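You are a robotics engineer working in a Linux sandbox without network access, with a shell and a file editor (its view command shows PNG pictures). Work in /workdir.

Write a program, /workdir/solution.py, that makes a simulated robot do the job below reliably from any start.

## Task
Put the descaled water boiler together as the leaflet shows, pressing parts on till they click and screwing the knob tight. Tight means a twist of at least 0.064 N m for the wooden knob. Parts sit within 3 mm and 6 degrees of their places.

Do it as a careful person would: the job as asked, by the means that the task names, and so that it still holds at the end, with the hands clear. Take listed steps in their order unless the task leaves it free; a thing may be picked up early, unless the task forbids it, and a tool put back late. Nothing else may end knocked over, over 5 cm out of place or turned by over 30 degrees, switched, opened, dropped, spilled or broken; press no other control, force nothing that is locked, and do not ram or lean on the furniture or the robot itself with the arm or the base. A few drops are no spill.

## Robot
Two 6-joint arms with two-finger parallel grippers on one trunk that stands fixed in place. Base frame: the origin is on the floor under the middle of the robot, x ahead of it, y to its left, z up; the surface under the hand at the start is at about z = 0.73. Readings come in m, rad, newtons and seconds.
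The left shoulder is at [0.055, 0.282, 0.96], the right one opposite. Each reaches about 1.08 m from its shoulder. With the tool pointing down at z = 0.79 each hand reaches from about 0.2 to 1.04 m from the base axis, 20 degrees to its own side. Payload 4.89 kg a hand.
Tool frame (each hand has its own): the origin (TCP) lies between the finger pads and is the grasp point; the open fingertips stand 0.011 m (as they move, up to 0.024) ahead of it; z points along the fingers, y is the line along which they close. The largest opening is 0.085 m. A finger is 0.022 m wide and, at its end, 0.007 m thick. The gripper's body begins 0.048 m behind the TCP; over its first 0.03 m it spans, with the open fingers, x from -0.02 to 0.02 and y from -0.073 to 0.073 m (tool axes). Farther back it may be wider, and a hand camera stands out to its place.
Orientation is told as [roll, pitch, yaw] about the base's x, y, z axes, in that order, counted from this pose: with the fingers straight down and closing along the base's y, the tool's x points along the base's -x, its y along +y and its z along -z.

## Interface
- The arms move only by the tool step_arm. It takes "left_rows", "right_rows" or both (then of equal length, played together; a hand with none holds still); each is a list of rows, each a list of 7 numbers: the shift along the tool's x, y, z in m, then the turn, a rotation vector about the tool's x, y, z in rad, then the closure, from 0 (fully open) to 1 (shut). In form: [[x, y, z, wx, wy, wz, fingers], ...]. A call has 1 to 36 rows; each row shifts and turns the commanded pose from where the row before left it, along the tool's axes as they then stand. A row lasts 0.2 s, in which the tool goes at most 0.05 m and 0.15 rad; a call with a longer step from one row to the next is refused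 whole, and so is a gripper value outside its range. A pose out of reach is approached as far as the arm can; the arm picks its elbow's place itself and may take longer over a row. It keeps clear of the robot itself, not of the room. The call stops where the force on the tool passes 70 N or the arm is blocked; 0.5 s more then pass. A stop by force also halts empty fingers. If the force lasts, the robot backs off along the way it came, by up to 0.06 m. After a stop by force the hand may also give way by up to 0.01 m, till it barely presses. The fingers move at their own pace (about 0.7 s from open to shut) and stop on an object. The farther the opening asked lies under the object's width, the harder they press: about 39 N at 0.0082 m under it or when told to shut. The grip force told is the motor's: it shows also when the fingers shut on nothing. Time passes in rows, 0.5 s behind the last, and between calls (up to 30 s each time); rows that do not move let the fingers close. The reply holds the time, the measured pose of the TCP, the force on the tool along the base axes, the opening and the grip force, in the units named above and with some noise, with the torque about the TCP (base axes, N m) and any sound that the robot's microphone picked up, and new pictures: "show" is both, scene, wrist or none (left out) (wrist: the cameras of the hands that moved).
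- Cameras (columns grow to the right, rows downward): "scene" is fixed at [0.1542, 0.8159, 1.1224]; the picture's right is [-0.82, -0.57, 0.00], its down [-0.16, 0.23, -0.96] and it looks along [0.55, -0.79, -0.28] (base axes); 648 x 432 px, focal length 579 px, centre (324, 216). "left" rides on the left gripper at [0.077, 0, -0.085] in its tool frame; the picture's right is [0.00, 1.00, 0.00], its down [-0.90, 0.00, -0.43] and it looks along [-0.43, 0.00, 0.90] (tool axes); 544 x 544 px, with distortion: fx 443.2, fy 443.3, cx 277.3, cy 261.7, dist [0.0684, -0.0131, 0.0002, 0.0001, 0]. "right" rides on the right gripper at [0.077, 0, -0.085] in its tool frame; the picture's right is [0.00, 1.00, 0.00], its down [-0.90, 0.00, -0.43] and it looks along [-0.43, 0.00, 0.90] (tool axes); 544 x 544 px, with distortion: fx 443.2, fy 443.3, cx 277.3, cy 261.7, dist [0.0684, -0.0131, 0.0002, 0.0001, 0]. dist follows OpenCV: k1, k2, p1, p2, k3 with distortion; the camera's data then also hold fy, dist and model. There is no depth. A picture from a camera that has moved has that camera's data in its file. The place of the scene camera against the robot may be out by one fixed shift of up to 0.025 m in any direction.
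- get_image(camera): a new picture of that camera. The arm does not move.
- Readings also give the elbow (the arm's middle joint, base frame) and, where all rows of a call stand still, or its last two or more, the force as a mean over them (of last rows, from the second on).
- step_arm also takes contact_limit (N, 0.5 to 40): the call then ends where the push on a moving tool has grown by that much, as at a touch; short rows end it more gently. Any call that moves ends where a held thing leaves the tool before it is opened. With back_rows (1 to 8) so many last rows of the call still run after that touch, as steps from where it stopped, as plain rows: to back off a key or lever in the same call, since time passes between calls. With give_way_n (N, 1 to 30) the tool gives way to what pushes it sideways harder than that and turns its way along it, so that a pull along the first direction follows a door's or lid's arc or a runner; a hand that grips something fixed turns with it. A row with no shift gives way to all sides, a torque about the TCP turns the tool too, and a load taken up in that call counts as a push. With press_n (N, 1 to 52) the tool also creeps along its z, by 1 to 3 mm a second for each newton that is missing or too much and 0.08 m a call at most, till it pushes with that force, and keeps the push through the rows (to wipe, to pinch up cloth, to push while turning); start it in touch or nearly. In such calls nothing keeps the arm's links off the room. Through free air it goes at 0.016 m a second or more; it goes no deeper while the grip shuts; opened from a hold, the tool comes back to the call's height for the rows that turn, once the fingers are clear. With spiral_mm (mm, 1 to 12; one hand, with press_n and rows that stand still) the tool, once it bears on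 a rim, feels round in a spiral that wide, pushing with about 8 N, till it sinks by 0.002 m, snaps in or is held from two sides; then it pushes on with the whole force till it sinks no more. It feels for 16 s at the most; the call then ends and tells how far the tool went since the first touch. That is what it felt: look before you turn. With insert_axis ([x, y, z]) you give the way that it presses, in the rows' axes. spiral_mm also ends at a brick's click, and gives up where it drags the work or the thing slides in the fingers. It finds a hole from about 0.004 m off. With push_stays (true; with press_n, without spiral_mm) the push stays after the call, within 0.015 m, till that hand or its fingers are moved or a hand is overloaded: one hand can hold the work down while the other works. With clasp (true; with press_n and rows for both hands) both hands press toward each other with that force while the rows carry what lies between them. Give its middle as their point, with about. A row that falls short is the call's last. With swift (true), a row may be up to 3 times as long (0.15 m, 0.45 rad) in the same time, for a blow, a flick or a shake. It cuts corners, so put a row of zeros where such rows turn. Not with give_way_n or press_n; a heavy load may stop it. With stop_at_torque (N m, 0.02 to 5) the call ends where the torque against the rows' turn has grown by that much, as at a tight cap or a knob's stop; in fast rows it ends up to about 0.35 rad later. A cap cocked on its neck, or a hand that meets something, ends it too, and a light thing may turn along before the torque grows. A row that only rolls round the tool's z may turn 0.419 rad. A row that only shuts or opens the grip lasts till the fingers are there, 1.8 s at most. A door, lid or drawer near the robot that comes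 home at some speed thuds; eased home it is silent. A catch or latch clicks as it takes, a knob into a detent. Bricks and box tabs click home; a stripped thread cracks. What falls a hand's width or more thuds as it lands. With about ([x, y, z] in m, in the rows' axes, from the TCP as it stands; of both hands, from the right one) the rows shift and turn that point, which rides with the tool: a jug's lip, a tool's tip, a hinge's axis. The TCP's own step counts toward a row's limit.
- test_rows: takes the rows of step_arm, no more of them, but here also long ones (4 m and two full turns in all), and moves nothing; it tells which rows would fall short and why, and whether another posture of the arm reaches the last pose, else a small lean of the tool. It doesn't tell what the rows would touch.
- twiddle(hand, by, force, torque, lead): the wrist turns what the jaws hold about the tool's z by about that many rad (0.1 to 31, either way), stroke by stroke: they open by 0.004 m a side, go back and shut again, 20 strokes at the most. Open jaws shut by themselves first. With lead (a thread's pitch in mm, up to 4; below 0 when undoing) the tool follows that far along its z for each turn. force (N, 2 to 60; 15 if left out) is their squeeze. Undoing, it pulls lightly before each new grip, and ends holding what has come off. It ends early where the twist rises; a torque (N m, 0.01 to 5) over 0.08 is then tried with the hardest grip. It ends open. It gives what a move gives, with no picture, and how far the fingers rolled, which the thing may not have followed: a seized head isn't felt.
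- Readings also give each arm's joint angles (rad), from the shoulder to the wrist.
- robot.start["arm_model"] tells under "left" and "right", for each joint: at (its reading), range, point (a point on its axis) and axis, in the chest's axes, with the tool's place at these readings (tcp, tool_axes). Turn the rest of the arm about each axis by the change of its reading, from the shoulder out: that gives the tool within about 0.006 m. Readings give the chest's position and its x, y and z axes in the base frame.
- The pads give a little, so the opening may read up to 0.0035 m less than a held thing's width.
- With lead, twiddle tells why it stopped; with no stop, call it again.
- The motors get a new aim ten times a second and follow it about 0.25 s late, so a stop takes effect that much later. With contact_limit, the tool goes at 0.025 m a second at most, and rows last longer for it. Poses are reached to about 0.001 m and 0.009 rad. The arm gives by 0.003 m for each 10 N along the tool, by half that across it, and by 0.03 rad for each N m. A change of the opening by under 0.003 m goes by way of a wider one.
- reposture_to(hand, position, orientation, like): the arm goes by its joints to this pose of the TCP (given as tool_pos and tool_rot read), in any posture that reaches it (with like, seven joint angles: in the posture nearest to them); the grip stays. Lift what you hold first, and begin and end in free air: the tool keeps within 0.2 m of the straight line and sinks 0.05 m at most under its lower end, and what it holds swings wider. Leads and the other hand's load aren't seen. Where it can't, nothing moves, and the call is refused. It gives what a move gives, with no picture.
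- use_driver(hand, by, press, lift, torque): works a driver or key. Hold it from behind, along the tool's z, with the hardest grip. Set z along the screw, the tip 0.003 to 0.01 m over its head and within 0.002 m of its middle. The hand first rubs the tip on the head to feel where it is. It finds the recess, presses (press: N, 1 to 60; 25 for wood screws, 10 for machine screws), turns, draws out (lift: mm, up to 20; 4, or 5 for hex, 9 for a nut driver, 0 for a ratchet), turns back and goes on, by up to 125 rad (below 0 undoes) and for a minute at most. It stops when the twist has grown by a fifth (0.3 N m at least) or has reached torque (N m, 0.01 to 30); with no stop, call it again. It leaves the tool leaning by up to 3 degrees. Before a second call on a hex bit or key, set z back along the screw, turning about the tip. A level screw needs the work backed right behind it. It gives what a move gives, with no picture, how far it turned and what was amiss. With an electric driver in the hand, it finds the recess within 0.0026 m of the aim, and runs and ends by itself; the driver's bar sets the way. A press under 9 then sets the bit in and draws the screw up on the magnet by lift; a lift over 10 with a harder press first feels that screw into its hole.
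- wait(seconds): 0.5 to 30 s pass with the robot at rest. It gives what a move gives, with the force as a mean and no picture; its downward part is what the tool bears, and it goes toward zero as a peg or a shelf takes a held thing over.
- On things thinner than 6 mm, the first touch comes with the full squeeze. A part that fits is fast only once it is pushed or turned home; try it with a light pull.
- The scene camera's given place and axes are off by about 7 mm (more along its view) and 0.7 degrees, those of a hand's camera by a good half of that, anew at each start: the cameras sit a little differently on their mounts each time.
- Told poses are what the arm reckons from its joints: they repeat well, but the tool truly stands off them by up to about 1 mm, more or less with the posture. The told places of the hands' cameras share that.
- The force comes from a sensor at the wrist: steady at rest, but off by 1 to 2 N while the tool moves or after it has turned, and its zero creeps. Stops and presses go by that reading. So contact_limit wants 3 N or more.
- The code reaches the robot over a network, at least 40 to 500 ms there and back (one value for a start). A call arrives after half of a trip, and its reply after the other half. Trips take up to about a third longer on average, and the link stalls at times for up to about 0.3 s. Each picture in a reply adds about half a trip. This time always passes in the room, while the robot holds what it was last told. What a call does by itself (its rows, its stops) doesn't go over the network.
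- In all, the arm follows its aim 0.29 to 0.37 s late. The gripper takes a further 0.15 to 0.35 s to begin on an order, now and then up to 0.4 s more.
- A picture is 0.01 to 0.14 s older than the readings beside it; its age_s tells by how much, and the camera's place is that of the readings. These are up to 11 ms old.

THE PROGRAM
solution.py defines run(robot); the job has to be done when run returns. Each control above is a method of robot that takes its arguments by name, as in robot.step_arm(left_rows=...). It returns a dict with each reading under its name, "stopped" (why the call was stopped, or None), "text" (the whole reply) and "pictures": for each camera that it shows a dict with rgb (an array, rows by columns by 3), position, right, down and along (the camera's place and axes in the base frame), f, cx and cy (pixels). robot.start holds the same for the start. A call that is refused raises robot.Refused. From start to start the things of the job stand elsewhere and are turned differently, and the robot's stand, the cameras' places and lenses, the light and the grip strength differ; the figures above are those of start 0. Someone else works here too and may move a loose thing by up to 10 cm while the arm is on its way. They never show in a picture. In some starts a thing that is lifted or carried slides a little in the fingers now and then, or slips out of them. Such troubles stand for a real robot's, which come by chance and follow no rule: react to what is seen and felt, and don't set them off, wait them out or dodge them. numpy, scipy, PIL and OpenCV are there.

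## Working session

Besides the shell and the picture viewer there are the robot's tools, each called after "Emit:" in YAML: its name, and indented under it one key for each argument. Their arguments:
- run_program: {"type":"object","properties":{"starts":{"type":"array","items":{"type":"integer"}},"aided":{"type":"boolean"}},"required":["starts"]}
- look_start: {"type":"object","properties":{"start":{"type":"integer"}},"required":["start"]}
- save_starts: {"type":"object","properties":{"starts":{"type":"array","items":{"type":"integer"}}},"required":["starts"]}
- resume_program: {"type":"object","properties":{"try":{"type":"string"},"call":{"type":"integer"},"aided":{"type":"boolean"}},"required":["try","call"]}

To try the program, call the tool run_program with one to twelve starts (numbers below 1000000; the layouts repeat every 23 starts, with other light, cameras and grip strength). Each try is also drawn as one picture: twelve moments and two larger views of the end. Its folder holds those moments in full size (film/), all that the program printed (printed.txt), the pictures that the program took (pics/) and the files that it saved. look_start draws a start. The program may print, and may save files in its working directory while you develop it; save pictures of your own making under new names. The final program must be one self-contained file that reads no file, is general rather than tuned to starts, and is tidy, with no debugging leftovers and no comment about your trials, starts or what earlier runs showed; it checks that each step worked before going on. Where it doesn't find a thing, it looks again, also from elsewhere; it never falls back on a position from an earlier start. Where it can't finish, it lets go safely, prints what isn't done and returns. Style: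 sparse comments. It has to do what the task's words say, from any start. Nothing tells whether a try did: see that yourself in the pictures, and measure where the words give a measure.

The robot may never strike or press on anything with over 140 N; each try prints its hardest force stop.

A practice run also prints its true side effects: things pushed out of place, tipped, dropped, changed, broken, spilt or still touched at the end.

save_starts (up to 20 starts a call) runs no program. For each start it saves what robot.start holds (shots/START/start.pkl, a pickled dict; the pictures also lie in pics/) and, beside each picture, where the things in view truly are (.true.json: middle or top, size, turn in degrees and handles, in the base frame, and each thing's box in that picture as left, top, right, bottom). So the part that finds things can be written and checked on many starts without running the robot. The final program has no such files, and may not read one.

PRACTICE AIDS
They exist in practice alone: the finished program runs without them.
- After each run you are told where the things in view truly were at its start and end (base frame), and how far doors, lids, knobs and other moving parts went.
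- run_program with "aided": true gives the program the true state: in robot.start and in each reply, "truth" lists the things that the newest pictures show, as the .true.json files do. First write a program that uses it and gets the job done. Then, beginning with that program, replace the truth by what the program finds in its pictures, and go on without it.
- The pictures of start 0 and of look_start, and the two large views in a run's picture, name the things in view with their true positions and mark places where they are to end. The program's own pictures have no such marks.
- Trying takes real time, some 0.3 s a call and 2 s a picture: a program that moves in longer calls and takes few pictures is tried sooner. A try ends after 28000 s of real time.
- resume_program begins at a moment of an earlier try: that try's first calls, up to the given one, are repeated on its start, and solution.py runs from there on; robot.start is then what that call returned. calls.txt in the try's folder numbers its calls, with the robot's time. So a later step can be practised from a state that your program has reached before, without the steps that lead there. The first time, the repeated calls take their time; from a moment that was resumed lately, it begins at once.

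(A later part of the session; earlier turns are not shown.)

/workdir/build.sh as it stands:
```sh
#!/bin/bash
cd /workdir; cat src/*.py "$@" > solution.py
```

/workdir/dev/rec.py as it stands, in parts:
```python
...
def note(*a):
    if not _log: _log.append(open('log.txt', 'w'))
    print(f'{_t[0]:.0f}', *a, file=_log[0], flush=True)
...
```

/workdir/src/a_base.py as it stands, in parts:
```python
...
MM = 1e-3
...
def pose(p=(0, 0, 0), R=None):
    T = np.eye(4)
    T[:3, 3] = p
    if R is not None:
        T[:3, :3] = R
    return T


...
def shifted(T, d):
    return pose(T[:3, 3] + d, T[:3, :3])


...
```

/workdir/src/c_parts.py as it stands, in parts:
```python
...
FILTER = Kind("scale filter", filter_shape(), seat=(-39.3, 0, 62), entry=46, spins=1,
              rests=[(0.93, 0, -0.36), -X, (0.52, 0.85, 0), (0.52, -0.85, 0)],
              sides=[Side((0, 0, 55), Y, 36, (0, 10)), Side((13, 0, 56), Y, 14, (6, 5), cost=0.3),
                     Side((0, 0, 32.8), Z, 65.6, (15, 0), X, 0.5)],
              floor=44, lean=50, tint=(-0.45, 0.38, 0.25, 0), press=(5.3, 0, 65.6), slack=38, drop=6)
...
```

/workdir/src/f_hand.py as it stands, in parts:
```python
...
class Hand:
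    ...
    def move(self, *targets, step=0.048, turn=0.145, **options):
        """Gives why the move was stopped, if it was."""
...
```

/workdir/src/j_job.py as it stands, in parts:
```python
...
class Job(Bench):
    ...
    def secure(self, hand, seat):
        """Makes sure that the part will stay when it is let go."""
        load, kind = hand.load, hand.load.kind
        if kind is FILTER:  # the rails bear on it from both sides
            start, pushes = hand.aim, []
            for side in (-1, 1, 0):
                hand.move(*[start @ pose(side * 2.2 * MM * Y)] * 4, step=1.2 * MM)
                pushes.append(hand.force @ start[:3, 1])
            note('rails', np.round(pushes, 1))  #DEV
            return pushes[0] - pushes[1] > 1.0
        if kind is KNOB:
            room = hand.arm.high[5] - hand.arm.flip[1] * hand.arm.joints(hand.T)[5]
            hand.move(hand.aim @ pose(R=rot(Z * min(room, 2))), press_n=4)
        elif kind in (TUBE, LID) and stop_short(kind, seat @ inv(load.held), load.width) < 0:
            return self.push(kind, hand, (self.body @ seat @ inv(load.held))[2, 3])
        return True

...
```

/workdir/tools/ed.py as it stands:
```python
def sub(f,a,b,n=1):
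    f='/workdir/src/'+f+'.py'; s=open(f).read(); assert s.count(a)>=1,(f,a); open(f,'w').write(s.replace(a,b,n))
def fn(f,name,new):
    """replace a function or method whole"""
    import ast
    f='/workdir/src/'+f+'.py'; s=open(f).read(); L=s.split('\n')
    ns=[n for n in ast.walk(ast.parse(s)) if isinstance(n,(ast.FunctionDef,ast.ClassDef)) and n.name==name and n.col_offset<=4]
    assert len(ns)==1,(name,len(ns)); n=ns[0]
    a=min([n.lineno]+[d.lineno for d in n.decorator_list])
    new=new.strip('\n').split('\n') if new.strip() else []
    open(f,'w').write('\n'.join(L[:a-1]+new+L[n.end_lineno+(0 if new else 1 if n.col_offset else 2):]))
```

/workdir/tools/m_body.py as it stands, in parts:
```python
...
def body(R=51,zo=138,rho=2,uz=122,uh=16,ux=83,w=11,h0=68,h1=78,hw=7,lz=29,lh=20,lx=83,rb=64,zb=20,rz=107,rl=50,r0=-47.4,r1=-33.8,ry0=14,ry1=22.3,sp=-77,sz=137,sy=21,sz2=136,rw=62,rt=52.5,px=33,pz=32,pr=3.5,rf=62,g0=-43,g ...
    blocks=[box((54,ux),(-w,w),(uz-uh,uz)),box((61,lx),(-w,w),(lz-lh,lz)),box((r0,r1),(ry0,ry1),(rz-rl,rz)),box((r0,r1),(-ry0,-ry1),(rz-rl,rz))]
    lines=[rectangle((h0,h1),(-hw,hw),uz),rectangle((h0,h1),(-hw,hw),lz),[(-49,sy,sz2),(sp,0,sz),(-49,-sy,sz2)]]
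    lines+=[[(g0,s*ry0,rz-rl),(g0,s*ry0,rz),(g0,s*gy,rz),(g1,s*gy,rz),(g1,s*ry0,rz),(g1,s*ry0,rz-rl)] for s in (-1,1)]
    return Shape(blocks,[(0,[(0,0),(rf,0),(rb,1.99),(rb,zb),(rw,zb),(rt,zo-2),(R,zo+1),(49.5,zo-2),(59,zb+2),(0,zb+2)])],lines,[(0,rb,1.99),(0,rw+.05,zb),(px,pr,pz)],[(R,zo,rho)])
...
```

Emit:
run_program:
  starts: [123,120,125,119,122,124]

```text
start 123: the program ran to its end; ended at 446 s after 195 calls; force stops 0; side effects: none; picture: runs/032_start123/film.png
truly, at the start (base frame, m): water boiler body middle [0.597, -0.032, 0.8], turned -14.0 degrees; scale filter middle [0.62, 0.169, 0.742], turned 155.0 degrees; steam tube middle [0.479, 0.129, 0.789], turned -88.0 degrees; water boiler handle middle [0.564, -0.227, 0.75], turned -91.0 degrees; switch cover middle [0.419, -0.279, 0.738], turned 87.0 degrees; lamp lens middle [0.601, -0.307, 0.748], turned -56.0 degrees; water boiler lid middle [0.441, 0.301, 0.756], turned 139.0 degrees; wooden knob middle [0.7, 0.105, 0.741], turned -158.0 degrees; boiler handle board middle [0.579, -0.279, 0.738], turned -91.0 degrees; cup middle [0.814, -0.167, 0.767], turned -86.0 degrees; boiler lid board middle [0.545, 0.222, 0.744], turned -88.0 degrees; saucer middle [0.813, -0.15, 0.741], turned -90.0 degrees; kettle lid middle [0.94, -0.356, 0.924], turned to -0.0 degrees (shut 0.0, open 82.0); silver sachet middle [0.783, -0.005, 0.733]; water boiler leaflet middle [0.927, 0.21, 0.863], turned -88.0 degrees
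truly, at the end (base frame, m): water boiler body middle [0.599, -0.032, 0.8], turned -15.0 degrees; scale filter middle [0.574, 0.273, 0.749], turned -156.0 degrees; steam tube middle [0.479, 0.129, 0.789], turned -88.0 degrees; water boiler handle middle [0.564, -0.227, 0.75], turned -91.0 degrees; switch cover middle [0.419, -0.279, 0.738], turned 87.0 degrees; lamp lens middle [0.601, -0.307, 0.748], turned -56.0 degrees; water boiler lid middle [0.441, 0.301, 0.756], turned 139.0 degrees; wooden knob middle [0.7, 0.105, 0.741], turned -158.0 degrees
truly, parts that move: kettle lid turns from 0 (shut) to 82 (open) degrees: -0 at the start, -0 to -0 on the way, -0 at the end; kettle switch turns from 0 (shut) to 14 (open) degrees: 0 at the start, 0 to 0 on the way, 0 at the end
trying again: the scale filter slipped out of the fingers
trying again: the scale filter has moved
onlooker moved bottom by [-0.2 -0.   0.1] [-0.   0.2 -0. ]
insert True
in  0 quick 5.8 still 6.0 fx -2.0 -1.9
in  1.5 quick 2.2 still 1.9 fx -2.9 0.1
outside at 2.0 -0.4836754920407914
out 0 quick 0.4 still 0.7 fx -0.2 -0.6
out 1.5 quick 0.4 still 0.7 fx 0.1 -0.2
giving up: test; not fitted: scale filter, steam tube, handle, switch cover, lamp lens, lid, knob
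fitted 0 pics 68 cpu 96

start 120: the program ran to its end; ended at 323 s after 116 calls; force stops 0; side effects: none; picture: runs/032_start120/film.png
truly, at the start (base frame, m): water boiler body middle [0.692, -0.075, 0.8], turned 43.0 degrees; scale filter middle [0.573, 0.358, 0.737], turned -145.0 degrees; steam tube middle [0.566, 0.106, 0.789], turned -89.0 degrees; water boiler handle middle [0.645, -0.297, 0.75], turned -96.0 degrees; switch cover middle [0.63, -0.381, 0.747], turned -164.0 degrees; lamp lens middle [0.63, -0.466, 0.748], turned -79.0 degrees; water boiler lid middle [0.66, 0.143, 0.756], turned 19.0 degrees; wooden knob middle [0.526, 0.146, 0.749], turned 114.0 degrees; boiler handle board middle [0.654, -0.351, 0.738], turned -96.0 degrees; boiler lid board middle [0.635, 0.197, 0.744], turned -89.0 degrees; cup middle [0.914, -0.217, 0.767], turned -86.0 degrees; kettle lid middle [1.04, -0.406, 0.924], turned to -0.0 degrees (shut 0.0, open 82.0); saucer middle [0.913, -0.2, 0.741], turned -90.0 degrees
truly, at the end (base frame, m): water boiler body middle [0.607, -0.081, 0.8], turned 42.0 degrees; scale filter middle [0.574, 0.358, 0.737], turned -144.0 degrees; steam tube middle [0.566, 0.106, 0.789], turned -89.0 degrees; water boiler handle middle [0.645, -0.297, 0.75], turned -96.0 degrees; switch cover middle [0.63, -0.381, 0.747], turned -164.0 degrees; lamp lens middle [0.63, -0.466, 0.748], turned -79.0 degrees; water boiler lid middle [0.66, 0.143, 0.756], turned 19.0 degrees; wooden knob middle [0.526, 0.146, 0.749], turned 114.0 degrees
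truly, parts that move: kettle lid turns from 0 (shut) to 82 (open) degrees: -0 at the start, -0 to -0 on the way, -0 at the end; kettle switch turns from 0 (shut) to 14 (open) degrees: 0 at the start, 0 to 0 on the way, 0 at the end
onlooker moved bottom by [ 0.2 -0.5 -0.4] [-0.2 -0.6  0.3]
insert True
in  0 quick 5.1 still 4.7 fx -2.0 -2.7
in  1.5 quick 3.7 still 3.5 fx -4.1 -1.4
outside at 8.6 1.6808408055192678
out 0 quick 0.2 still -0.1 fx 0.3 1.2
out 1.5 quick -0.3 still -0.3 fx 1.0 0.9
giving up: test; not fitted: scale filter, steam tube, handle, switch cover, lamp lens, lid, knob
fitted 0 pics 37 cpu 43

start 125: the program ran to its end; ended at 370 s after 164 calls; force stops 0; side effects: none; picture: runs/032_start125/film.png
truly, at the start (base frame, m): water boiler body middle [0.661, 0.088, 0.8], turned 25.0 degrees; scale filter middle [0.725, 0.305, 0.742], turned 24.0 degrees; steam tube middle [0.569, 0.28, 0.789], turned -94.0 degrees; water boiler handle middle [0.632, -0.171, 0.75], turned -81.0 degrees; switch cover middle [0.726, -0.231, 0.747], turned -85.0 degrees; lamp lens middle [0.54, -0.283, 0.748], turned -120.0 degrees; water boiler lid middle [0.604, 0.434, 0.756], turned 139.0 degrees; wooden knob middle [0.685, 0.283, 0.749], turned -129.0 degrees; boiler handle board middle [0.656, -0.22, 0.738], turned -81.0 degrees; boiler lid board middle [0.646, 0.364, 0.744], turned -94.0 degrees; cup middle [0.914, -0.067, 0.767], turned -86.0 degrees; saucer middle [0.913, -0.05, 0.741], turned -90.0 degrees; kettle lid middle [1.04, -0.256, 0.924], turned to -0.0 degrees (shut 0.0, open 82.0)
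truly, at the end (base frame, m): water boiler body middle [0.714, 0.112, 0.8], turned -127.0 degrees; scale filter middle [0.726, 0.305, 0.742], turned 24.0 degrees; steam tube middle [0.569, 0.28, 0.789], turned -94.0 degrees; water boiler handle middle [0.632, -0.171, 0.75], turned -81.0 degrees; switch cover middle [0.726, -0.231, 0.747], turned -85.0 degrees; lamp lens middle [0.54, -0.283, 0.748], turned -120.0 degrees; water boiler lid middle [0.604, 0.434, 0.756], turned 139.0 degrees; wooden knob middle [0.682, 0.282, 0.749], turned -130.0 degrees
truly, parts that move: kettle lid turns from 0 (shut) to 82 (open) degrees: -0 at the start, -0 to -0 on the way, -0 at the end; kettle switch turns from 0 (shut) to 14 (open) degrees: 0 at the start, 0 to 0 on the way, 0 at the end
trying again: the fingers met something at the body
trying again: the body has moved
onlooker moved bottom by [-1.   0.1 -2.6] [ 0.   0.9 -0. ]
insert True
in  0 quick 2.0 still 2.0 fx -1.6 -1.7
in  1.5 quick 2.8 still 3.2 fx -4.2 -3.5
outside at 8.3 1.4601057289329498
out 0 quick 0.9 still 1.3 fx 0.0 0.1
out 1.5 quick -0.1 still 0.4 fx -0.1 -0.2
giving up: test; not fitted: scale filter, steam tube, handle, switch cover, lamp lens, lid, knob
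fitted 0 pics 61 cpu 98

start 119: the program ran to its end; ended at 262 s after 113 calls; force stops 0; side effects: none; picture: runs/032_start119/film.png
truly, at the start (base frame, m): water boiler body middle [0.66, 0.027, 0.8], turned -92.0 degrees; scale filter middle [0.745, 0.44, 0.739], turned -108.0 degrees; steam tube middle [0.602, 0.192, 0.789], turned -83.0 degrees; water boiler handle middle [0.63, -0.175, 0.75], turned -93.0 degrees; switch cover middle [0.6, -0.283, 0.747], turned -115.0 degrees; lamp lens middle [0.705, -0.036, 0.737], turned 173.0 degrees; water boiler lid middle [0.796, 0.229, 0.756], turned -77.0 degrees; wooden knob middle [0.566, 0.334, 0.749], turned -102.0 degrees; boiler handle board middle [0.643, -0.228, 0.738], turned -93.0 degrees; boiler lid board middle [0.661, 0.289, 0.744], turned -83.0 degrees; cup middle [0.914, -0.117, 0.767], turned -86.0 degrees; kettle lid middle [1.04, -0.306, 0.924], turned to -0.0 degrees (shut 0.0, open 82.0); saucer middle [0.913, -0.1, 0.741], turned -90.0 degrees
truly, at the end (base frame, m): water boiler body middle [0.631, 0.058, 0.8], turned -152.0 degrees; scale filter middle [0.745, 0.44, 0.739], turned -107.0 degrees; steam tube middle [0.602, 0.192, 0.789], turned -83.0 degrees; water boiler handle middle [0.63, -0.175, 0.75], turned -93.0 degrees; switch cover middle [0.6, -0.283, 0.747], turned -115.0 degrees; lamp lens middle [0.705, -0.037, 0.737], turned 172.0 degrees; water boiler lid middle [0.796, 0.229, 0.756], turned -77.0 degrees; wooden knob middle [0.566, 0.334, 0.749], turned -102.0 degrees
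truly, parts that move: kettle lid turns from 0 (shut) to 82 (open) degrees: -0 at the start, -0 to -0 on the way, -0 at the end
onlooker moved bottom by [ 0.3  0.1 -4.8] [-0.  -0.9  0. ]
insert True
in  0 quick 4.6 still 4.2 fx -1.3 -3.0
in  1.5 quick 3.0 still 2.8 fx -2.7 -2.3
outside at 7.9 1.6589249287798882
out 0 quick 1.2 still 0.7 fx 1.9 2.4
out 1.5 quick 0.5 still 0.7 fx 0.1 1.3
giving up: test; not fitted: scale filter, steam tube, handle, switch cover, lamp lens, lid, knob
fitted 0 pics 37 cpu 41

start 122: the program ran to its end; ended at 282 s after 114 calls; force stops 0; side effects: none; picture: runs/032_start122/film.png
truly, at the start (base frame, m): water boiler body middle [0.686, 0.029, 0.8], turned -76.0 degrees; scale filter middle [0.728, 0.143, 0.739], turned 94.0 degrees; steam tube middle [0.635, 0.21, 0.789], turned -90.0 degrees; water boiler handle middle [0.689, -0.188, 0.75], turned -90.0 degrees; switch cover middle [0.698, -0.308, 0.747], turned 162.0 degrees; lamp lens middle [0.849, -0.358, 0.74], turned 8.0 degrees; water boiler lid middle [0.592, 0.401, 0.756], turned 125.0 degrees; wooden knob middle [0.781, 0.246, 0.749], turned -145.0 degrees; boiler lid board middle [0.705, 0.3, 0.744], turned -90.0 degrees; boiler handle board middle [0.705, -0.24, 0.738], turned -90.0 degrees
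truly, at the end (base frame, m): water boiler body middle [0.657, 0.002, 0.8], turned -137.0 degrees; scale filter middle [0.728, 0.142, 0.739], turned 95.0 degrees; steam tube middle [0.635, 0.21, 0.789], turned -90.0 degrees; water boiler handle middle [0.689, -0.188, 0.75], turned -90.0 degrees; switch cover middle [0.698, -0.308, 0.747], turned 162.0 degrees; lamp lens middle [0.849, -0.358, 0.74], turned 8.0 degrees; water boiler lid middle [0.592, 0.401, 0.756], turned 125.0 degrees; wooden knob middle [0.781, 0.246, 0.749], turned -145.0 degrees
truly, parts that move: kettle lid turns from 0 (shut) to 82 (open) degrees: -0 at the start, -0 to -0 on the way, -0 at the end
onlooker moved bottom by [0.1 0.2 0.4] [ 0.1 -0.1 -0.2]
insert True
in  0 quick 4.1 still 3.9 fx -1.2 -2.3
in  1.5 quick 2.1 still 2.4 fx -3.1 -2.6
outside at 7.1 0.8429277982279895
out 0 quick 1.1 still 0.6 fx 2.2 1.0
out 1.5 quick 0.8 still 0.6 fx -0.0 0.3
giving up: test; not fitted: scale filter, steam tube, handle, switch cover, lamp lens, lid, knob
fitted 0 pics 37 cpu 68

start 124: the program ran to its end; ended at 271 s after 130 calls; force stops 0; side effects: none; picture: runs/032_start124/film.png
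truly, at the start (base frame, m): water boiler body middle [0.617, 0.072, 0.8], turned -84.0 degrees; scale filter middle [0.593, 0.21, 0.742], turned 11.0 degrees; steam tube middle [0.476, 0.251, 0.789], turned -87.0 degrees; water boiler handle middle [0.54, -0.155, 0.75], turned -95.0 degrees; switch cover middle [0.401, -0.047, 0.743], turned -12.0 degrees; lamp lens middle [0.64, -0.146, 0.748], turned 41.0 degrees; water boiler lid middle [0.565, 0.42, 0.756], turned -91.0 degrees; wooden knob middle [0.533, 0.271, 0.749], turned 81.0 degrees; boiler lid board middle [0.541, 0.345, 0.744], turned -87.0 degrees; boiler handle board middle [0.551, -0.208, 0.738], turned -95.0 degrees; cup middle [0.814, -0.067, 0.767], turned -86.0 degrees; saucer middle [0.813, -0.05, 0.741], turned -90.0 degrees; silver sachet middle [0.787, 0.098, 0.733]
truly, at the end (base frame, m): water boiler body middle [0.581, 0.079, 0.8], turned -99.0 degrees; scale filter middle [0.593, 0.21, 0.742], turned 11.0 degrees; steam tube middle [0.476, 0.251, 0.789], turned -87.0 degrees; water boiler handle middle [0.54, -0.155, 0.75], turned -95.0 degrees; switch cover middle [0.401, -0.047, 0.743], turned -12.0 degrees; lamp lens middle [0.64, -0.146, 0.748], turned 41.0 degrees; water boiler lid middle [0.565, 0.42, 0.756], turned -91.0 degrees; wooden knob middle [0.533, 0.271, 0.749], turned 81.0 degrees; boiler lid board middle [0.541, 0.345, 0.744], turned -87.0 degrees
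truly, parts that move: kettle lid turns from 0 (shut) to 82 (open) degrees: -0 at the start, -0 to -0 on the way, -0 at the end; kettle switch turns from 0 (shut) to 14 (open) degrees: 0 at the start, 0 to 0 on the way, 0 at the end
onlooker moved bottom by [-0.1  0.   0.1] [ 0.1 -0.5 -0. ]
insert True
in  0 quick 5.1 still 4.3 fx -1.6 -2.6
in  1.5 quick 2.7 still 2.6 fx -3.1 -2.1
outside at 8.6 0.2489170428038489
out 0 quick 1.1 still 0.4 fx 0.7 2.0
out 1.5 quick 0.6 still 0.1 fx 0.2 0.6
giving up: test; not fitted: scale filter, steam tube, handle, switch cover, lamp lens, lid, knob
fitted 0 pics 53 cpu 72
```

```bash
cd /workdir; for s in 119 125 123 120; do echo == $s; ./lg 32 $s | grep -v "pads\|boards" | sed 's/array//g' | cut -c1-150; done
```

```text
== 119
70 body 18 0.63 [ 0.8 -0.1] 0.2
95 body 21 0.56 [-0.4 -0.2] -0.1
95 awkward 4.98
95 arrange right [0.6603 0.028  0.7303] -91.6 [0.632  0.0563 0.7303] -151.6
110 body 24 0.66 [0.4 0.5] -0.1
133 body 25 0.61 [-2.4  0.8] -0.2
148 close scale filter 27 [(0.69, 0.5), (0.68, 0.5)] 1 [0.7556 0.4716 0.7318] [-107.6   60.9   -0.3] 
148 direct scale filter 0.83
148 plan ('left', ([-3.1,  0. , 68.3]), ([ 0.5 ,  0.  , -0.87]), ([ 0.15,  0.49, -0.86]), ([-0.26, -0.82, -0.51]))
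159 hover 29 0.6 [-0.6 -0.9]
169 in hand 30 0.53 [ 1.5 -0.   0.3] [ 0.  -0.4 -0. ] 
169 body 30 0.83 [-0.7 -0.1] -0.1
172 in hand 31 0.52 [-0.1  0.   0.1] [-0. -0. -0.] 
172 body 31 0.76 [0.2 0.2] -0.0
174 in hand 32 0.53 [-0.  -0.   0.1] [ 0.  -0.1 -0. ] 
174 body 32 0.79 [-0.4 -0.4] 0.1
180 aside 33 0.73 [-2.5  0.2  3.9] [0.  0.5 0. ] 
183 in hand 34 0.64 [-0.5 -0.3 -0.1] [-0.   0.5 -0. ] 
183 body 34 0.76 [0.3 0.3] -0.0
192 probe [0. 0.] [ 0.1 -0.1 30.2] short 30.4 
216 in hand 35 0.66 [ 0. -0. -0.] [-0.   0.2  0. ] 
216 body 35 0.77 [0.2 0.3] -0.1
241 LOST test
247 in hand 36 0.59 [-0.1  0.1 -0. ] [-0.  -0.6  0. ] 
== 125
69 body 18 0.54 [0.6 0.1] -0.1
93 body 21 0.6 [-0.3  0. ] 0.1
93 awkward 3.42
93 arrange left [0.659  0.0877 0.7297] 24.7 [0.659  0.0877 0.7297] -125.3
105 body 24 0.57 [-0.  -0.1] 0.0
109 TROUBLE the fingers met something at the body
112 awkward 3.42
112 arrange left [0.6589 0.0876 0.7297] 24.7 [0.6589 0.0876 0.7297] -125.3
117 body 25 0.13 [14.3 14.4] -6.0
124 body 26 0.15 [12.4 13.7] -3.6
201 body 46 0.64 [ 0.3 -0.1] 0.0
201 TROUBLE the body has moved
201 awkward 10.06
201 arrange left [0.7063 0.1132 0.73  ] 22.7 [0.7063 0.1132 0.73  ] -127.3
207 body 48 0.59 [ 0.1 -0.3] 0.0
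235 body 49 0.72 [ 8.2 -1.2] 0.1
243 close scale filter 51 [(0.71, 0.4), (0.66, 0.4)] 1 [0.6942 0.2912 0.7391] [24.4 68.8 -0. ] 
243 direct scale filter 1.75
243 plan ('left', ([-8.9,  0. , 66.7]), ([ 0.71,  0.  , -0.71]), ([-0.37, -0.17, -0.91]), ([-0.83, -0.38,  0.4 ]))
251 hover 53 0.79 [0.2 0.1]
262 in hand 54 0.76 [-0.1 -0.   0.2] [-0.  -0.3  0. ] 
262 body 54 0.59 [ 0.3 -0.2] 0.1
265 in hand 55 0.7 [-0.1  0.   0.2] [ 0.   0.1 -0. ] 
265 body 55 0.52 [0.  0.3] -0.2
267 in hand 56 0.75 [-0.   0.   0.1] [-0.   0.1 -0. ] 
267 body 56 0.59 [ 0.1 -0. ] 0.1
273 aside 57 0.7 [-0.  -0.  -0.8] [ 0.   0.4 -0. ] 
277 in hand 58 0.7 [1.9 0.1 2.5] [-0.   0.4  0. ] 
277 body 58 0.55 [ 0.  -0.4] 0.1
282 probe [0. 0.] [ 0.4  0.9 45.9] short 32.2 
285 probe [1.2 0. ] [ 1.6  0.5 46.1] short 32.2 
288 probe [0.6 1. ] [ 0.6  0.8 45.9] short 32.2 
292 probe [-0.6  1. ] [-0.5  1.2 46.3] short 32.2 
298 probe [-1.2  0. ] [-0.8  0.1 30.3] short 32.2 
323 in hand 59 0.73 [-0.  -0.   0.1] [-0.   0.1  0.1] 
323 body 59 0.56 [-0.2  0.1] 0.0
348 LOST test
355 in hand 60 0.78 [ 0.2 -0.1 -0.3] [-0.   0.9  0.1] 
== 123
72 body 18 0.66 [ 0.1 -0.2] -0.1
95 body 21 0.69 [-0.5 -0.2] 0.2
95 awkward 1.03
102 close scale filter 24 [(0.72, 0.4), (0.66, 0.4)] 1 [0.6513 0.1542 0.7401] [154.9  68.8   0. ] 
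102 direct scale filter 1.21
102 plan ('right', ([-8.9,  0. , 66.7]), ([ 0.71,  0.  , -0.71]), ([ 0.37, -0.17, -0.91]), ([-0.83,  0.39, -0.4 ]))
119 hover 26 0.64 [0.4 0.1]
127 TROUBLE the scale filter slipped out of the fingers
208 close scale filter 45 [(0.53, -0.0), (0.52, -0.0)] 1 [0.6992 0.1546 0.7372] [  90.    90.9 -167.9] 
208 direct scale filter inf
208 detour 4.2 [0.6023 0.2896 0.7398] [-150.   90. -180.]
208 plan ('left', ([30.,  0., 56.]), ([-1.,  0., -0.]), ([-0.21, -0.02, -0.98]), ([ 0.  ,  1.  , -0.02]))
208 awkward 1.06
218 hover 47 0.59 [-0.7 -0.3]
228 in hand 48 0.55 [-0.1 -0.   0.1] [-0.  -0.5 -0. ] 
242 close scale filter 49 [(0.73, -0.0), (0.68, -0.0)] 1 [0.6019 0.2895 0.741 ] [-149.7   90.  -180. ] 
242 direct scale filter 1.57
242 plan ('right', ([25.7,  0. , 68.7]), ([-0.71,  0.  , -0.71]), ([ 0.61,  0.36, -0.71]), ([-0.61, -0.36, -0.71]))
260 hover 51 0.08 [0.5 0.7]
260 TROUBLE the scale filter has moved
280 close scale filter 52 [(0.06, 0.0), (0.05, 0.4)] 0.17 [0.586  0.2308 0.7544] [84.4 90.  58.5] 
291 close scale filter 54 [(0.66, -0.0), (0.61, -0.0)] 1 [0.6066 0.2083 0.7411] [-148.4   90.   180. ] 
291 direct scale filter inf
291 detour 2.95 [0.6023 0.2896 0.7398] [-150.   90. -180.]
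291 plan ('left', ([30.,  0., 56.]), ([-1.,  0., -0.]), ([ 0.,  0., -1.]), ([-0.85, -0.52, -0.  ]))
299 hover 56 0.67 [-0.2 -0.1]
305 in hand 57 0.49 [-0.  -0.1  0.2] [ 0.  -0.1 -0. ] 
318 close scale filter 58 [(0.73, -0.0), (0.68, -0.0)] 1 [0.6024 0.2896 0.7411] [-150.1   90.   180. ] 
318 direct scale filter 1.57
318 plan ('right', ([25.7,  0. , 68.7]), ([-0.71,  0.  , -0.71]), ([ 0.61,  0.35, -0.71]), ([-0.61, -0.35, -0.71]))
334 hover 60 0.73 [0.2 0.1]
344 in hand 61 0.75 [ 0.1 -0.1  0.3] [-0.   0.2 -0. ] 
344 body 61 0.74 [0.1 0.2] 0.0
346 in hand 62 0.74 [-0.  -0.   0.2] [-0.  0.  0.] 
346 body 62 0.79 [-0.4 -0. ] 0.0
348 in hand 63 0.77 [-0.2  0.   0.2] [-0.  0. -0.] 
348 body 63 0.78 [ 0.4 -0. ] -0.0
353 aside 64 0.8 [-0.1  0.1 -0.4] [0.  0.2 0.1] 
357 in hand 65 0.74 [ 0.3 -0.1  0.2] [-0.  -0.1 -0. ] 
357 body 65 0.82 [-0.1 -0.1] -0.0
362 probe [0. 0.] [ 0.8 -0.3 47.3] short 1.0 
365 probe [1.2 0. ] [ 1.  -0.3 46.9] short 1.0 
369 probe [0.6 1. ] [-0.1  0.9 44.9] short 1.0 
376 spiral [-0.7  0.2  1.2] 
400 in hand 66 0.78 [-0.2 -0.   0.2] [-0.   0.1 -0. ] 
400 body 66 0.79 [1.7 0.7] -0.6
422 LOST test
428 in hand 67 0.62 [-0.   0.1  0.1] [-0.   0.2 -0.1] 
== 120
89 body 18 0.46 [0.9 0.1] -3.6
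119 body 21 0.65 [-0.1  0.4] 0.0
119 awkward 7.09
119 arrange right [ 0.6903 -0.0754  0.7294] 42.7 [ 0.6003 -0.0754  0.7294] 42.7
136 body 24 0.54 [ 0.5 -0.2] 0.1
162 body 25 0.67 [ 5.  -4.7] -1.1
179 close scale filter 27 [(0.74, 0.3), (0.7, 0.3)] 1 [0.6066 0.3564 0.735 ] [173.   72.1  13.2] 
179 direct scale filter 1.27
179 plan ('left', ([-8.2,  0. , 67.4]), ([ 0.71,  0.  , -0.71]), ([ 0.44, -0.22, -0.87]), ([-0.9 , -0.05, -0.44]))
189 hover 29 0.55 [-1.3  0.2]
202 in hand 30 0.43 [ 0.2 -0.2 -0. ] [ 0.  -0.8 -0.1] 
202 body 30 0.74 [-0.5 -0.4] -0.2
206 in hand 31 0.51 [ 0.5 -0.1  0.1] [ 0.   0.7 -0.1] 
206 body 31 0.59 [-0.3 -0.1] 0.1
210 in hand 32 0.47 [-0.4  0.  -0.2] [ 0.  -0.9 -0.1] 
210 body 32 0.73 [0.4 0.2] 0.0
216 aside 33 0.56 [-0.2  0.7  0.2] [-0.   0.7 -0. ] 
221 in hand 34 0.48 [ 0.1 -0.4 -0. ] [ 0.   0.7 -0.2] 
221 body 34 0.64 [-0.3  0. ] 0.0
228 probe [0. 0.] [-0.3 -1.  47. ] short 34.1 
233 probe [1.2 0. ] [ 1.3 -0.1 44.2] short 34.1 
238 spiral [ 0.7  0.1 28.5] 
266 in hand 35 0.51 [ 0.2 -0.2 -0.1] [ 0.1 -0.4 -0.2] 
266 body 35 0.69 [0.9 0.7] 1.0
298 LOST test
306 in hand 36 0.51 [-0.1 -0.1 -0.1] [ 0.1 -1.  -0.2] 
```

```bash
cd /workdir && cat > /tmp/e.py <<'EOF'
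from ed import *
sub('j_job','''        if kind is FILTER:  # the rails bear on it from both sides
            start, pushes = hand.aim, []
            for side in (-1, 1, 0):
                hand.move(*[start @ pose(side * 2.2 * MM * Y)] * 4, step=1.2 * MM)
                pushes.append(hand.force @ start[:3, 1])
            note('rails', np.round(pushes, 1))  #DEV
            return pushes[0] - pushes[1] > 1.0
''','''        if kind is FILTER:  # in the rails it cannot move sideways or toward the boiler's middle
            start, resistance = hand.aim, 0
            for way in np.array([X + Y, X - Y, 0 * X]) @ self.body[:3, :3].T:
                hand.move(*[shifted(start, 2 * MM * way)] * 4, step=1.2 * MM)
                resistance -= hand.force @ way
            note('rails', np.round(resistance, 1))  #DEV
            return resistance > 3.5
''')
EOF
./py /tmp/e.py && ./build.sh dev/rec.py; for s in 119 120 121 122 124 125 126; do echo == $s; ./lg 31 $s | grep "probe\|spiral\|TROUBLE\|push\|twist" | awk '{printf "%s ", $2}'; echo; done; du -sh runs; df -h /workdir | tail -1
```

```text
== 119
probe push probe probe probe probe probe probe probe spiral probe probe probe probe probe probe probe probe probe probe probe probe push push probe probe twiddle twist 
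== 120
probe probe probe probe spiral push probe push probe probe spiral probe probe push probe push push probe probe twiddle twist twist twist 
== 121
probe push probe probe probe probe probe spiral probe push probe push probe push push probe probe twiddle twist 
== 122
probe push probe probe push probe push probe push probe push push probe probe twiddle twist 
== 124
probe push probe probe push probe push probe probe push push probe probe twiddle twist 
== 125
probe push probe push probe probe probe spiral probe probe probe push push probe probe twiddle twist 
== 126
probe push probe push probe probe probe probe probe probe spiral probe push probe push probe push push probe probe twiddle twist twist 
7.4G	runs
/dev/vda        252G  8.9G   73G  11% /
```

Emit:
run_program:
  starts: [127,128,129,130,131,132,133,134]

```text
start 127: the program ran to its end; ended at 793 s after 262 calls; force stops 0; side effects: none; picture: runs/033_start127/film.png
truly, at the start (base frame, m): water boiler body middle [0.741, -0.005, 0.8], turned -176.0 degrees; scale filter middle [0.706, 0.211, 0.742], turned -99.0 degrees; steam tube middle [0.615, 0.159, 0.789], turned -89.0 degrees; water boiler handle middle [0.704, -0.208, 0.75], turned -98.0 degrees; switch cover middle [0.819, -0.211, 0.747], turned 156.0 degrees; lamp lens middle [0.619, -0.156, 0.748], turned 172.0 degrees; water boiler lid middle [0.829, 0.217, 0.755], turned 55.0 degrees; wooden knob middle [0.659, 0.416, 0.745], turned 175.0 degrees; boiler lid board middle [0.684, 0.25, 0.744], turned -89.0 degrees; boiler handle board middle [0.712, -0.262, 0.738], turned -98.0 degrees
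truly, at the end (base frame, m): water boiler body middle [0.65, 0.003, 0.8], turned -151.0 degrees; water boiler handle middle [0.564, -0.044, 0.807], turned -151.0 degrees; switch cover middle [0.558, -0.047, 0.872], turned 30.0 degrees; lamp lens middle [0.585, -0.033, 0.872], turned -174.0 degrees; water boiler lid middle [0.651, 0.004, 0.882], turned 24.0 degrees; wooden knob middle [0.651, 0.004, 0.903], turned 135.0 degrees
fitted 7 pics 76 cpu 74

start 128: the program ran to its end; ended at 983 s after 322 calls; force stops 0; side effects: none; picture: runs/033_start128/film.png
truly, at the start (base frame, m): water boiler body middle [0.74, -0.018, 0.8], turned -135.0 degrees; scale filter middle [0.563, 0.406, 0.739], turned -56.0 degrees; steam tube middle [0.618, 0.174, 0.789], turned -89.0 degrees; water boiler handle middle [0.689, -0.245, 0.75], turned -90.0 degrees; switch cover middle [0.803, -0.254, 0.747], turned 20.0 degrees; lamp lens middle [0.585, -0.224, 0.748], turned -140.0 degrees; water boiler lid middle [0.74, 0.35, 0.756], turned 105.0 degrees; wooden knob middle [0.721, 0.21, 0.749], turned 117.0 degrees; boiler handle board middle [0.704, -0.297, 0.738], turned -90.0 degrees; boiler lid board middle [0.688, 0.265, 0.744], turned -89.0 degrees; cup middle [0.964, -0.167, 0.767], turned -86.0 degrees; saucer middle [0.963, -0.15, 0.741], turned -90.0 degrees; silver sachet middle [0.937, -0.002, 0.733]
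truly, at the end (base frame, m): water boiler body middle [0.738, -0.02, 0.8], turned -139.0 degrees; water boiler handle middle [0.664, -0.084, 0.807], turned -139.0 degrees; switch cover middle [0.66, -0.088, 0.872], turned 41.0 degrees; lamp lens middle [0.682, -0.069, 0.872], turned -99.0 degrees; water boiler lid middle [0.74, -0.019, 0.882], turned 86.0 degrees; wooden knob middle [0.74, -0.019, 0.903], turned 105.0 degrees
truly, parts that move: kettle lid turns from 0 (shut) to 82 (open) degrees: -0 at the start, -0 to -0 on the way, -0 at the end
trying again: the handle did not go home
fitted 7 pics 114 cpu 232

start 129: the program ran to its end; ended at 855 s after 318 calls; force stops 0; side effects: none; picture: runs/033_start129/film.png
truly, at the start (base frame, m): water boiler body middle [0.593, 0.071, 0.8], turned -86.0 degrees; scale filter middle [0.515, 0.292, 0.742], turned 179.0 degrees; steam tube middle [0.517, 0.245, 0.789], turned -94.0 degrees; water boiler handle middle [0.546, -0.148, 0.75], turned -82.0 degrees; switch cover middle [0.55, -0.256, 0.747], turned 33.0 degrees; lamp lens middle [0.693, -0.251, 0.748], turned -136.0 degrees; water boiler lid middle [0.682, 0.332, 0.756], turned 33.0 degrees; wooden knob middle [0.404, 0.326, 0.741], turned -82.0 degrees; boiler lid board middle [0.594, 0.329, 0.744], turned -94.0 degrees; boiler handle board middle [0.568, -0.198, 0.738], turned -82.0 degrees; cup middle [0.814, -0.067, 0.767], turned -86.0 degrees; kettle lid middle [0.94, -0.256, 0.924], turned to -0.0 degrees (shut 0.0, open 82.0); saucer middle [0.813, -0.05, 0.741], turned -90.0 degrees; water boiler leaflet middle [0.958, 0.273, 0.863], turned -89.0 degrees; silver sachet middle [0.787, 0.098, 0.733];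 electric kettle middle [0.935, -0.29, 0.831], turned -99.0 degrees
truly, at the end (base frame, m): water boiler body middle [0.593, 0.072, 0.8], turned -96.0 degrees; water boiler handle middle [0.582, -0.026, 0.807], turned -96.0 degrees; switch cover middle [0.582, -0.032, 0.872], turned 85.0 degrees; lamp lens middle [0.584, -0.002, 0.872], turned -52.0 degrees; water boiler lid middle [0.593, 0.073, 0.882], turned -3.0 degrees; wooden knob middle [0.593, 0.073, 0.903], turned -73.0 degrees; boiler lid board middle [0.594, 0.329, 0.744], turned -94.0 degrees
truly, parts that move: kettle lid turns from 0 (shut) to 82 (open) degrees: -0 at the start, -0 to -0 on the way, -0 at the end; kettle switch turns from 0 (shut) to 14 (open) degrees: 0 at the start, 0 to 0 on the way, 0 at the end
trying again: the switch cover has moved
trying again: the knob slipped out of the fingers
fitted 7 pics 99 cpu 125

start 130: the program ran to its end; ended at 842 s after 317 calls; force stops 0; side effects: none; picture: runs/033_start130/film.png
truly, at the start (base frame, m): water boiler body middle [0.8, -0.072, 0.8], turned 172.0 degrees; scale filter middle [0.6, 0.209, 0.742], turned -15.0 degrees; steam tube middle [0.706, 0.092, 0.789], turned -81.0 degrees; water boiler handle middle [0.756, -0.306, 0.75], turned -92.0 degrees; switch cover middle [0.86, -0.409, 0.747], turned 88.0 degrees; lamp lens middle [0.771, -0.382, 0.748], turned 36.0 degrees; water boiler lid middle [0.892, 0.291, 0.755], turned -78.0 degrees; wooden knob middle [0.878, 0.149, 0.749], turned -16.0 degrees; boiler lid board middle [0.761, 0.192, 0.744], turned -81.0 degrees; boiler handle board middle [0.77, -0.359, 0.738], turned -92.0 degrees
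truly, at the end (base frame, m): water boiler body middle [0.715, -0.033, 0.8], turned -144.0 degrees; water boiler handle middle [0.635, -0.091, 0.807], turned -145.0 degrees; switch cover middle [0.63, -0.094, 0.872], turned 36.0 degrees; lamp lens middle [0.654, -0.077, 0.872], turned 87.0 degrees; water boiler lid middle [0.716, -0.032, 0.882], turned -102.0 degrees; wooden knob middle [0.716, -0.032, 0.903], turned -17.0 degrees
truly, parts that move: kettle lid turns from 0 (shut) to 82 (open) degrees: -0 at the start, -0 to -0 on the way, -0 at the end
trying again: the fingers met something at the body
trying again: the body has moved
fitted 7 pics 104 cpu 123

start 131: the program ran to its end; ended at 695 s after 238 calls; force stops 0; side effects: none; picture: runs/033_start131/film.png
truly, at the start (base frame, m): water boiler body middle [0.781, -0.1, 0.8], turned -93.0 degrees; scale filter middle [0.686, 0.244, 0.742], turned -134.0 degrees; steam tube middle [0.679, 0.099, 0.789], turned -92.0 degrees; water boiler handle middle [0.772, -0.327, 0.75], turned -91.0 degrees; switch cover middle [0.899, -0.466, 0.747], turned 65.0 degrees; lamp lens middle [0.716, -0.396, 0.748], turned 101.0 degrees; water boiler lid middle [0.848, 0.13, 0.756], turned 43.0 degrees; wooden knob middle [0.64, 0.063, 0.749], turned 91.0 degrees; boiler handle board middle [0.786, -0.38, 0.738], turned -91.0 degrees; boiler lid board middle [0.752, 0.187, 0.744], turned -92.0 degrees
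truly, at the end (base frame, m): water boiler body middle [0.723, -0.042, 0.8], turned -127.0 degrees; water boiler handle middle [0.663, -0.12, 0.807], turned -127.0 degrees; switch cover middle [0.66, -0.125, 0.872], turned 53.0 degrees; lamp lens middle [0.678, -0.101, 0.872], turned 168.0 degrees; water boiler lid middle [0.724, -0.04, 0.882], turned 21.0 degrees; wooden knob middle [0.724, -0.04, 0.903], turned 120.0 degrees
truly, parts that move: kettle lid turns from 0 (shut) to 82 (open) degrees: -0 at the start, -0 to -0 on the way, -0 at the end
fitted 7 pics 71 cpu 94

start 132: the program ran to its end; ended at 879 s after 292 calls; force stops 0; side effects: none; picture: runs/033_start132/film.png
truly, at the start (base frame, m): water boiler body middle [0.701, -0.029, 0.8], turned 78.0 degrees; scale filter middle [0.655, 0.118, 0.742], turned 23.0 degrees; steam tube middle [0.571, 0.174, 0.789], turned -95.0 degrees; water boiler handle middle [0.659, -0.242, 0.75], turned -91.0 degrees; switch cover middle [0.775, -0.217, 0.747], turned -1.0 degrees; lamp lens middle [0.511, -0.236, 0.74], turned 38.0 degrees; water boiler lid middle [0.739, 0.347, 0.756], turned 2.0 degrees; wooden knob middle [0.689, 0.183, 0.749], turned -150.0 degrees; boiler lid board middle [0.648, 0.258, 0.744], turned -95.0 degrees; boiler handle board middle [0.674, -0.294, 0.738], turned -91.0 degrees; cup middle [0.914, -0.167, 0.767], turned -86.0 degrees
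truly, at the end (base frame, m): water boiler body middle [0.605, -0.026, 0.8], turned -164.0 degrees; water boiler handle middle [0.51, -0.052, 0.807], turned -165.0 degrees; switch cover middle [0.504, -0.053, 0.872], turned 15.0 degrees; lamp lens middle [0.533, -0.046, 0.872], turned 51.0 degrees; water boiler lid middle [0.607, -0.025, 0.882], turned -42.0 degrees; wooden knob middle [0.607, -0.025, 0.903], turned -173.0 degrees
truly, parts that move: kettle lid turns from 0 (shut) to 82 (open) degrees: -0 at the start, -0 to -0 on the way, -0 at the end; kettle switch turns from 0 (shut) to 14 (open) degrees: 0 at the start, 0 to 0 on the way, 0 at the end
fitted 7 pics 92 cpu 148

start 133: the program ran to its end; ended at 720 s after 258 calls; force stops 0; side effects: none; picture: runs/033_start133/film.png
truly, at the start (base frame, m): water boiler body middle [0.654, 0.026, 0.8], turned -114.0 degrees; scale filter middle [0.528, 0.446, 0.739], turned -24.0 degrees; steam tube middle [0.597, 0.203, 0.789], turned -91.0 degrees; water boiler handle middle [0.639, -0.2, 0.75], turned -86.0 degrees; switch cover middle [0.623, -0.353, 0.747], turned -121.0 degrees; lamp lens middle [0.628, -0.282, 0.748], turned 31.0 degrees; water boiler lid middle [0.718, 0.273, 0.756], turned 25.0 degrees; wooden knob middle [0.539, 0.291, 0.749], turned -141.0 degrees; boiler handle board middle [0.658, -0.25, 0.738], turned -86.0 degrees; boiler lid board middle [0.668, 0.292, 0.744], turned -91.0 degrees; cup middle [0.914, -0.117, 0.767], turned -86.0 degrees; saucer middle [0.913, -0.1, 0.741], turned -90.0 degrees; water boiler leaflet middle [1.006, 0.257, 0.863], turned -78.0 degrees; silver sachet middle [0.887, 0.048, 0.733]
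truly, at the end (base frame, m): water boiler body middle [0.654, 0.026, 0.8], turned -117.0 degrees; water boiler handle middle [0.61, -0.062, 0.807], turned -117.0 degrees; switch cover middle [0.607, -0.067, 0.872], turned -117.0 degrees; lamp lens middle [0.621, -0.041, 0.872], turned 94.0 degrees; water boiler lid middle [0.655, 0.027, 0.882], turned -2.0 degrees; wooden knob middle [0.655, 0.027, 0.903], turned -168.0 degrees
truly, parts that move: kettle lid turns from 0 (shut) to 82 (open) degrees: -0 at the start, -0 to -0 on the way, -0 at the end
fitted 7 pics 89 cpu 127

start 134: the program ran to its end; ended at 880 s after 287 calls; force stops 0; side effects: none; picture: runs/033_start134/film.png
truly, at the start (base frame, m): water boiler body middle [0.764, 0.099, 0.8], turned -99.0 degrees; scale filter middle [0.699, 0.307, 0.742], turned 138.0 degrees; steam tube middle [0.634, 0.302, 0.789], turned -92.0 degrees; water boiler handle middle [0.688, -0.113, 0.75], turned -94.0 degrees; switch cover middle [0.797, -0.253, 0.747], turned -37.0 degrees; lamp lens middle [0.613, -0.201, 0.748], turned 68.0 degrees; water boiler lid middle [0.833, 0.284, 0.756], turned 95.0 degrees; wooden knob middle [0.679, 0.268, 0.749], turned 80.0 degrees; boiler lid board middle [0.708, 0.389, 0.744], turned -92.0 degrees; boiler handle board middle [0.7, -0.166, 0.738], turned -94.0 degrees; silver sachet middle [0.939, 0.157, 0.734]; water boiler leaflet middle [1.083, 0.341, 0.864], turned -90.0 degrees
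truly, at the end (base frame, m): water boiler body middle [0.764, 0.099, 0.8], turned -99.0 degrees; water boiler handle middle [0.748, 0.002, 0.807], turned -99.0 degrees; switch cover middle [0.747, -0.004, 0.872], turned -98.0 degrees; lamp lens middle [0.752, 0.026, 0.872], turned -123.0 degrees; water boiler lid middle [0.764, 0.101, 0.882], turned 86.0 degrees; wooden knob middle [0.764, 0.101, 0.903], turned 75.0 degrees
truly, parts that move: kettle lid turns from 0 (shut) to 82 (open) degrees: -0 at the start, -0 to -0 on the way, -0 at the end; kettle switch turns from 0 (shut) to 14 (open) degrees: 0 at the start, 0 to 0 on the way, 0 at the end
fitted 7 pics 94 cpu 134
```

```bash
cd /workdir; for s in 127 128 129 130 131 132 133 134; do echo == $s $(./lg 33 $s | grep rails); ./lg 33 $s | grep "probe\|spiral\|TROUBLE\|push\|twist\|plan\|boards" | awk '{printf "%s ", $2}' | sed 's/probe/./g; s/plan/|/g'; echo; done; ./lg 33 128 | sed 's/array//g' | awk '$1>250 && $1<700' | cut -c1-150
```

```text
== 127 234 rails 8.3
boards | | . push | . push | . . . . . push | . | . | . push push | | . . twiddle twist 
== 128 153 rails 9.1
boards | . push | . | . push TROUBLE boards | . . . . . . . spiral boards | . | . push | . push push | . . twiddle twist 
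== 129 141 rails 10.0
boards | . . . push | . | . . . . . spiral | TROUBLE | . . . . . spiral | . push | . push push | | | TROUBLE boards | . . twiddle twist 
== 130 306 rails 8.0
boards TROUBLE boards TROUBLE | | . push | . push | | . . . spiral | . | . push | | . push push | . . twiddle twist 
== 131 183 rails 9.5
boards | . . push | . push | | . . spiral | . | . | . push push | . . twiddle twist 
== 132 195 rails 7.8
boards | . . . spiral push | . push | . . . . . . spiral boards | . . . . . | . push | . push push | . . twiddle twist 
== 133 137 rails 11.7
boards | . . spiral push | . push | . . . spiral boards | . | . push | . push push | . . twiddle twist 
== 134 193 rails 7.7
boards | | . push | . push | | . push boards | . . . . . | . push | . push push | . . twiddle twist 
258 in hand 38 0.32 [-1.8  0.2 -0.1] [-0.  -0.5  0.1] 
272 aside 39 0.48 [ 6.8 -0.9  4.8] [-0.1 -9.2 -0.1] 
272 body 39 0.72 [0.  0.5] -0.3
276 aside 40 0.38 [-0.9  0.1  0.1] [-0.   0.3 -0. ] 
276 body 40 0.72 [-0.1  0.1] -0.0
286 probe [0. 0.] [-0.1  2.   9.2] short 1.0 
299 body 41 0.72 [-0.  -0.7] 0.1
299 sits 41 0.16 [-0.1  0.  -8.9] 
308 push 8 -5.6 
309 TROUBLE the handle did not go home
319 boards ['[0.6876 0.2645 0.73  ] 0.8', '[ 0.704  -0.2964  0.73  ] 0.7'] body 0.66 [ 0.7406 -0.017   0.73  ] -135.6
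394 close handle 60 [(0.51, -0.1), (0.5, -0.1)] 1 [ 0.7356 -0.0139  0.7923] [-64.7  93.5 -75.2] 
394 direct handle 3.51
394 detour 4.62 [0.694  0.1543 0.742 ] [-90.  90. -90.]
394 plan ('right', ([128.3, -20.7,  99.9]), ([-0.02,  0.71, -0.71]), ([-0.14,  0.76, -0.63]), ([-0.43,  0.53,  0.73]))
406 hover 62 0.44 [ 0.6 -0.6]
416 in hand 63 0.49 [-1.   0.1 -0.2] [-0.1  0.5  0.1] 
430 aside 64 0.62 [-0.3 -0.2  0.3] [-0.1 -0.4 -0. ] 
430 body 64 0.73 [-1.3 -2.5] 0.5
434 aside 65 0.58 [-0.2 -0.   0.3] [-0.  -0.7 -0. ] 
434 body 65 0.73 [0.1 0. ] -0.0
441 probe [0. 0.] [ 0.1  0.7 17.1] short 1.0 
446 probe [1.2 0. ] [ 1.7  0.  16.7] short 1.0 
450 probe [0.6 1. ] [ 0.9  0.3 17.1] short 1.0 
454 probe [-0.6  1. ] [-0.1  1.8 17.1] short 1.0 
458 probe [-1.2  0. ] [-0.9 -0.5 16.9] short 1.0 
463 probe [-0.6 -1. ] [-0.8 -1.2 17.1] short 1.0 
468 probe [ 0.6 -1. ] [ 1.1 -1.6 10. ] short 1.0 
472 spiral [ 0.4 -1.1  0.2] snap
490 close switch cover 66 [(0.46, 1.0), (0.44, 1.0)] 0.79 [ 0.8028 -0.2543  0.7379] 18.6 
506 close switch cover 68 [(0.47, 1.0), (0.46, 1.0)] 0.87 [ 0.8036 -0.255   0.7379] [ 133.6    3.3 -114.4] 
524 close switch cover 70 [(0.46, 1.0), (0.42, 1.0)] 0.88 [ 0.803  -0.2544  0.7378] 18.4 
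540 boards ['[0.6875 0.264  0.73  ] 0.8', '[ 0.704  -0.2961  0.73  ] 0.6'] body 0.61 [ 0.7387 -0.0195  0.73  ] -135.2
616 close switch cover 90 [(0.61, 1.0), (0.56, 1.0)] 0.77 [ 0.8031 -0.2541  0.7382] -159.4 
616 direct switch cover 0.32
616 plan ('right', ([ 0. ,  0. , 32.4]), ([ 0.,  0., -1.]), ([ 0., -0., -1.]), ([-0.35,  0.94, -0.  ]))
623 hover 92 0.48 [-0.1  0.1]
632 in hand 93 0.51 [ 0.2  0.1 -0. ] [ 0.   0.5 -0. ] 
632 body 93 0.57 [0.6 0.4] 0.0
635 in hand 94 0.46 [-0.3  0.   0.1] [-0.   0.2  0. ] 
635 body 94 0.53 [-0.1 -0.1] -0.1
643 probe [0. 0.] [-0.3 -0.9  1.4] short 1.2 snap
654 close lamp lens 95 [(0.84, 1.0), (0.78, 1.0)] 1 [ 0.5851 -0.2241  0.7375] -0.0 
654 direct lamp lens 0.06
654 plan ('right', ([ 0. ,  0. , 32.2]), ([ 0.,  0., -1.]), ([ 0.,  0., -1.]), ([-1.,  0., -0.]))
662 hover 97 0.71 [-0.1  0.1]
672 in hand 98 0.53 [-0.3  0.   0.1] [-0. -0.  0.] 
672 body 98 0.51 [0.2 0.6] 0.3
674 in hand 99 0.51 [ 0.  -0.   0.1] [ 0.  -0.1 -0. ] 
674 body 99 0.5 [-0.1 -0.7] -0.0
683 probe [0. 0.] [ 0.6 -0.2  1.3] short 1.3 
688 body 100 0.65 [-0. -0.] -0.1
688 sits 100 0.4 [ 0.1 -0.1  1.7] 
695 push 8 -0.4 snap
```

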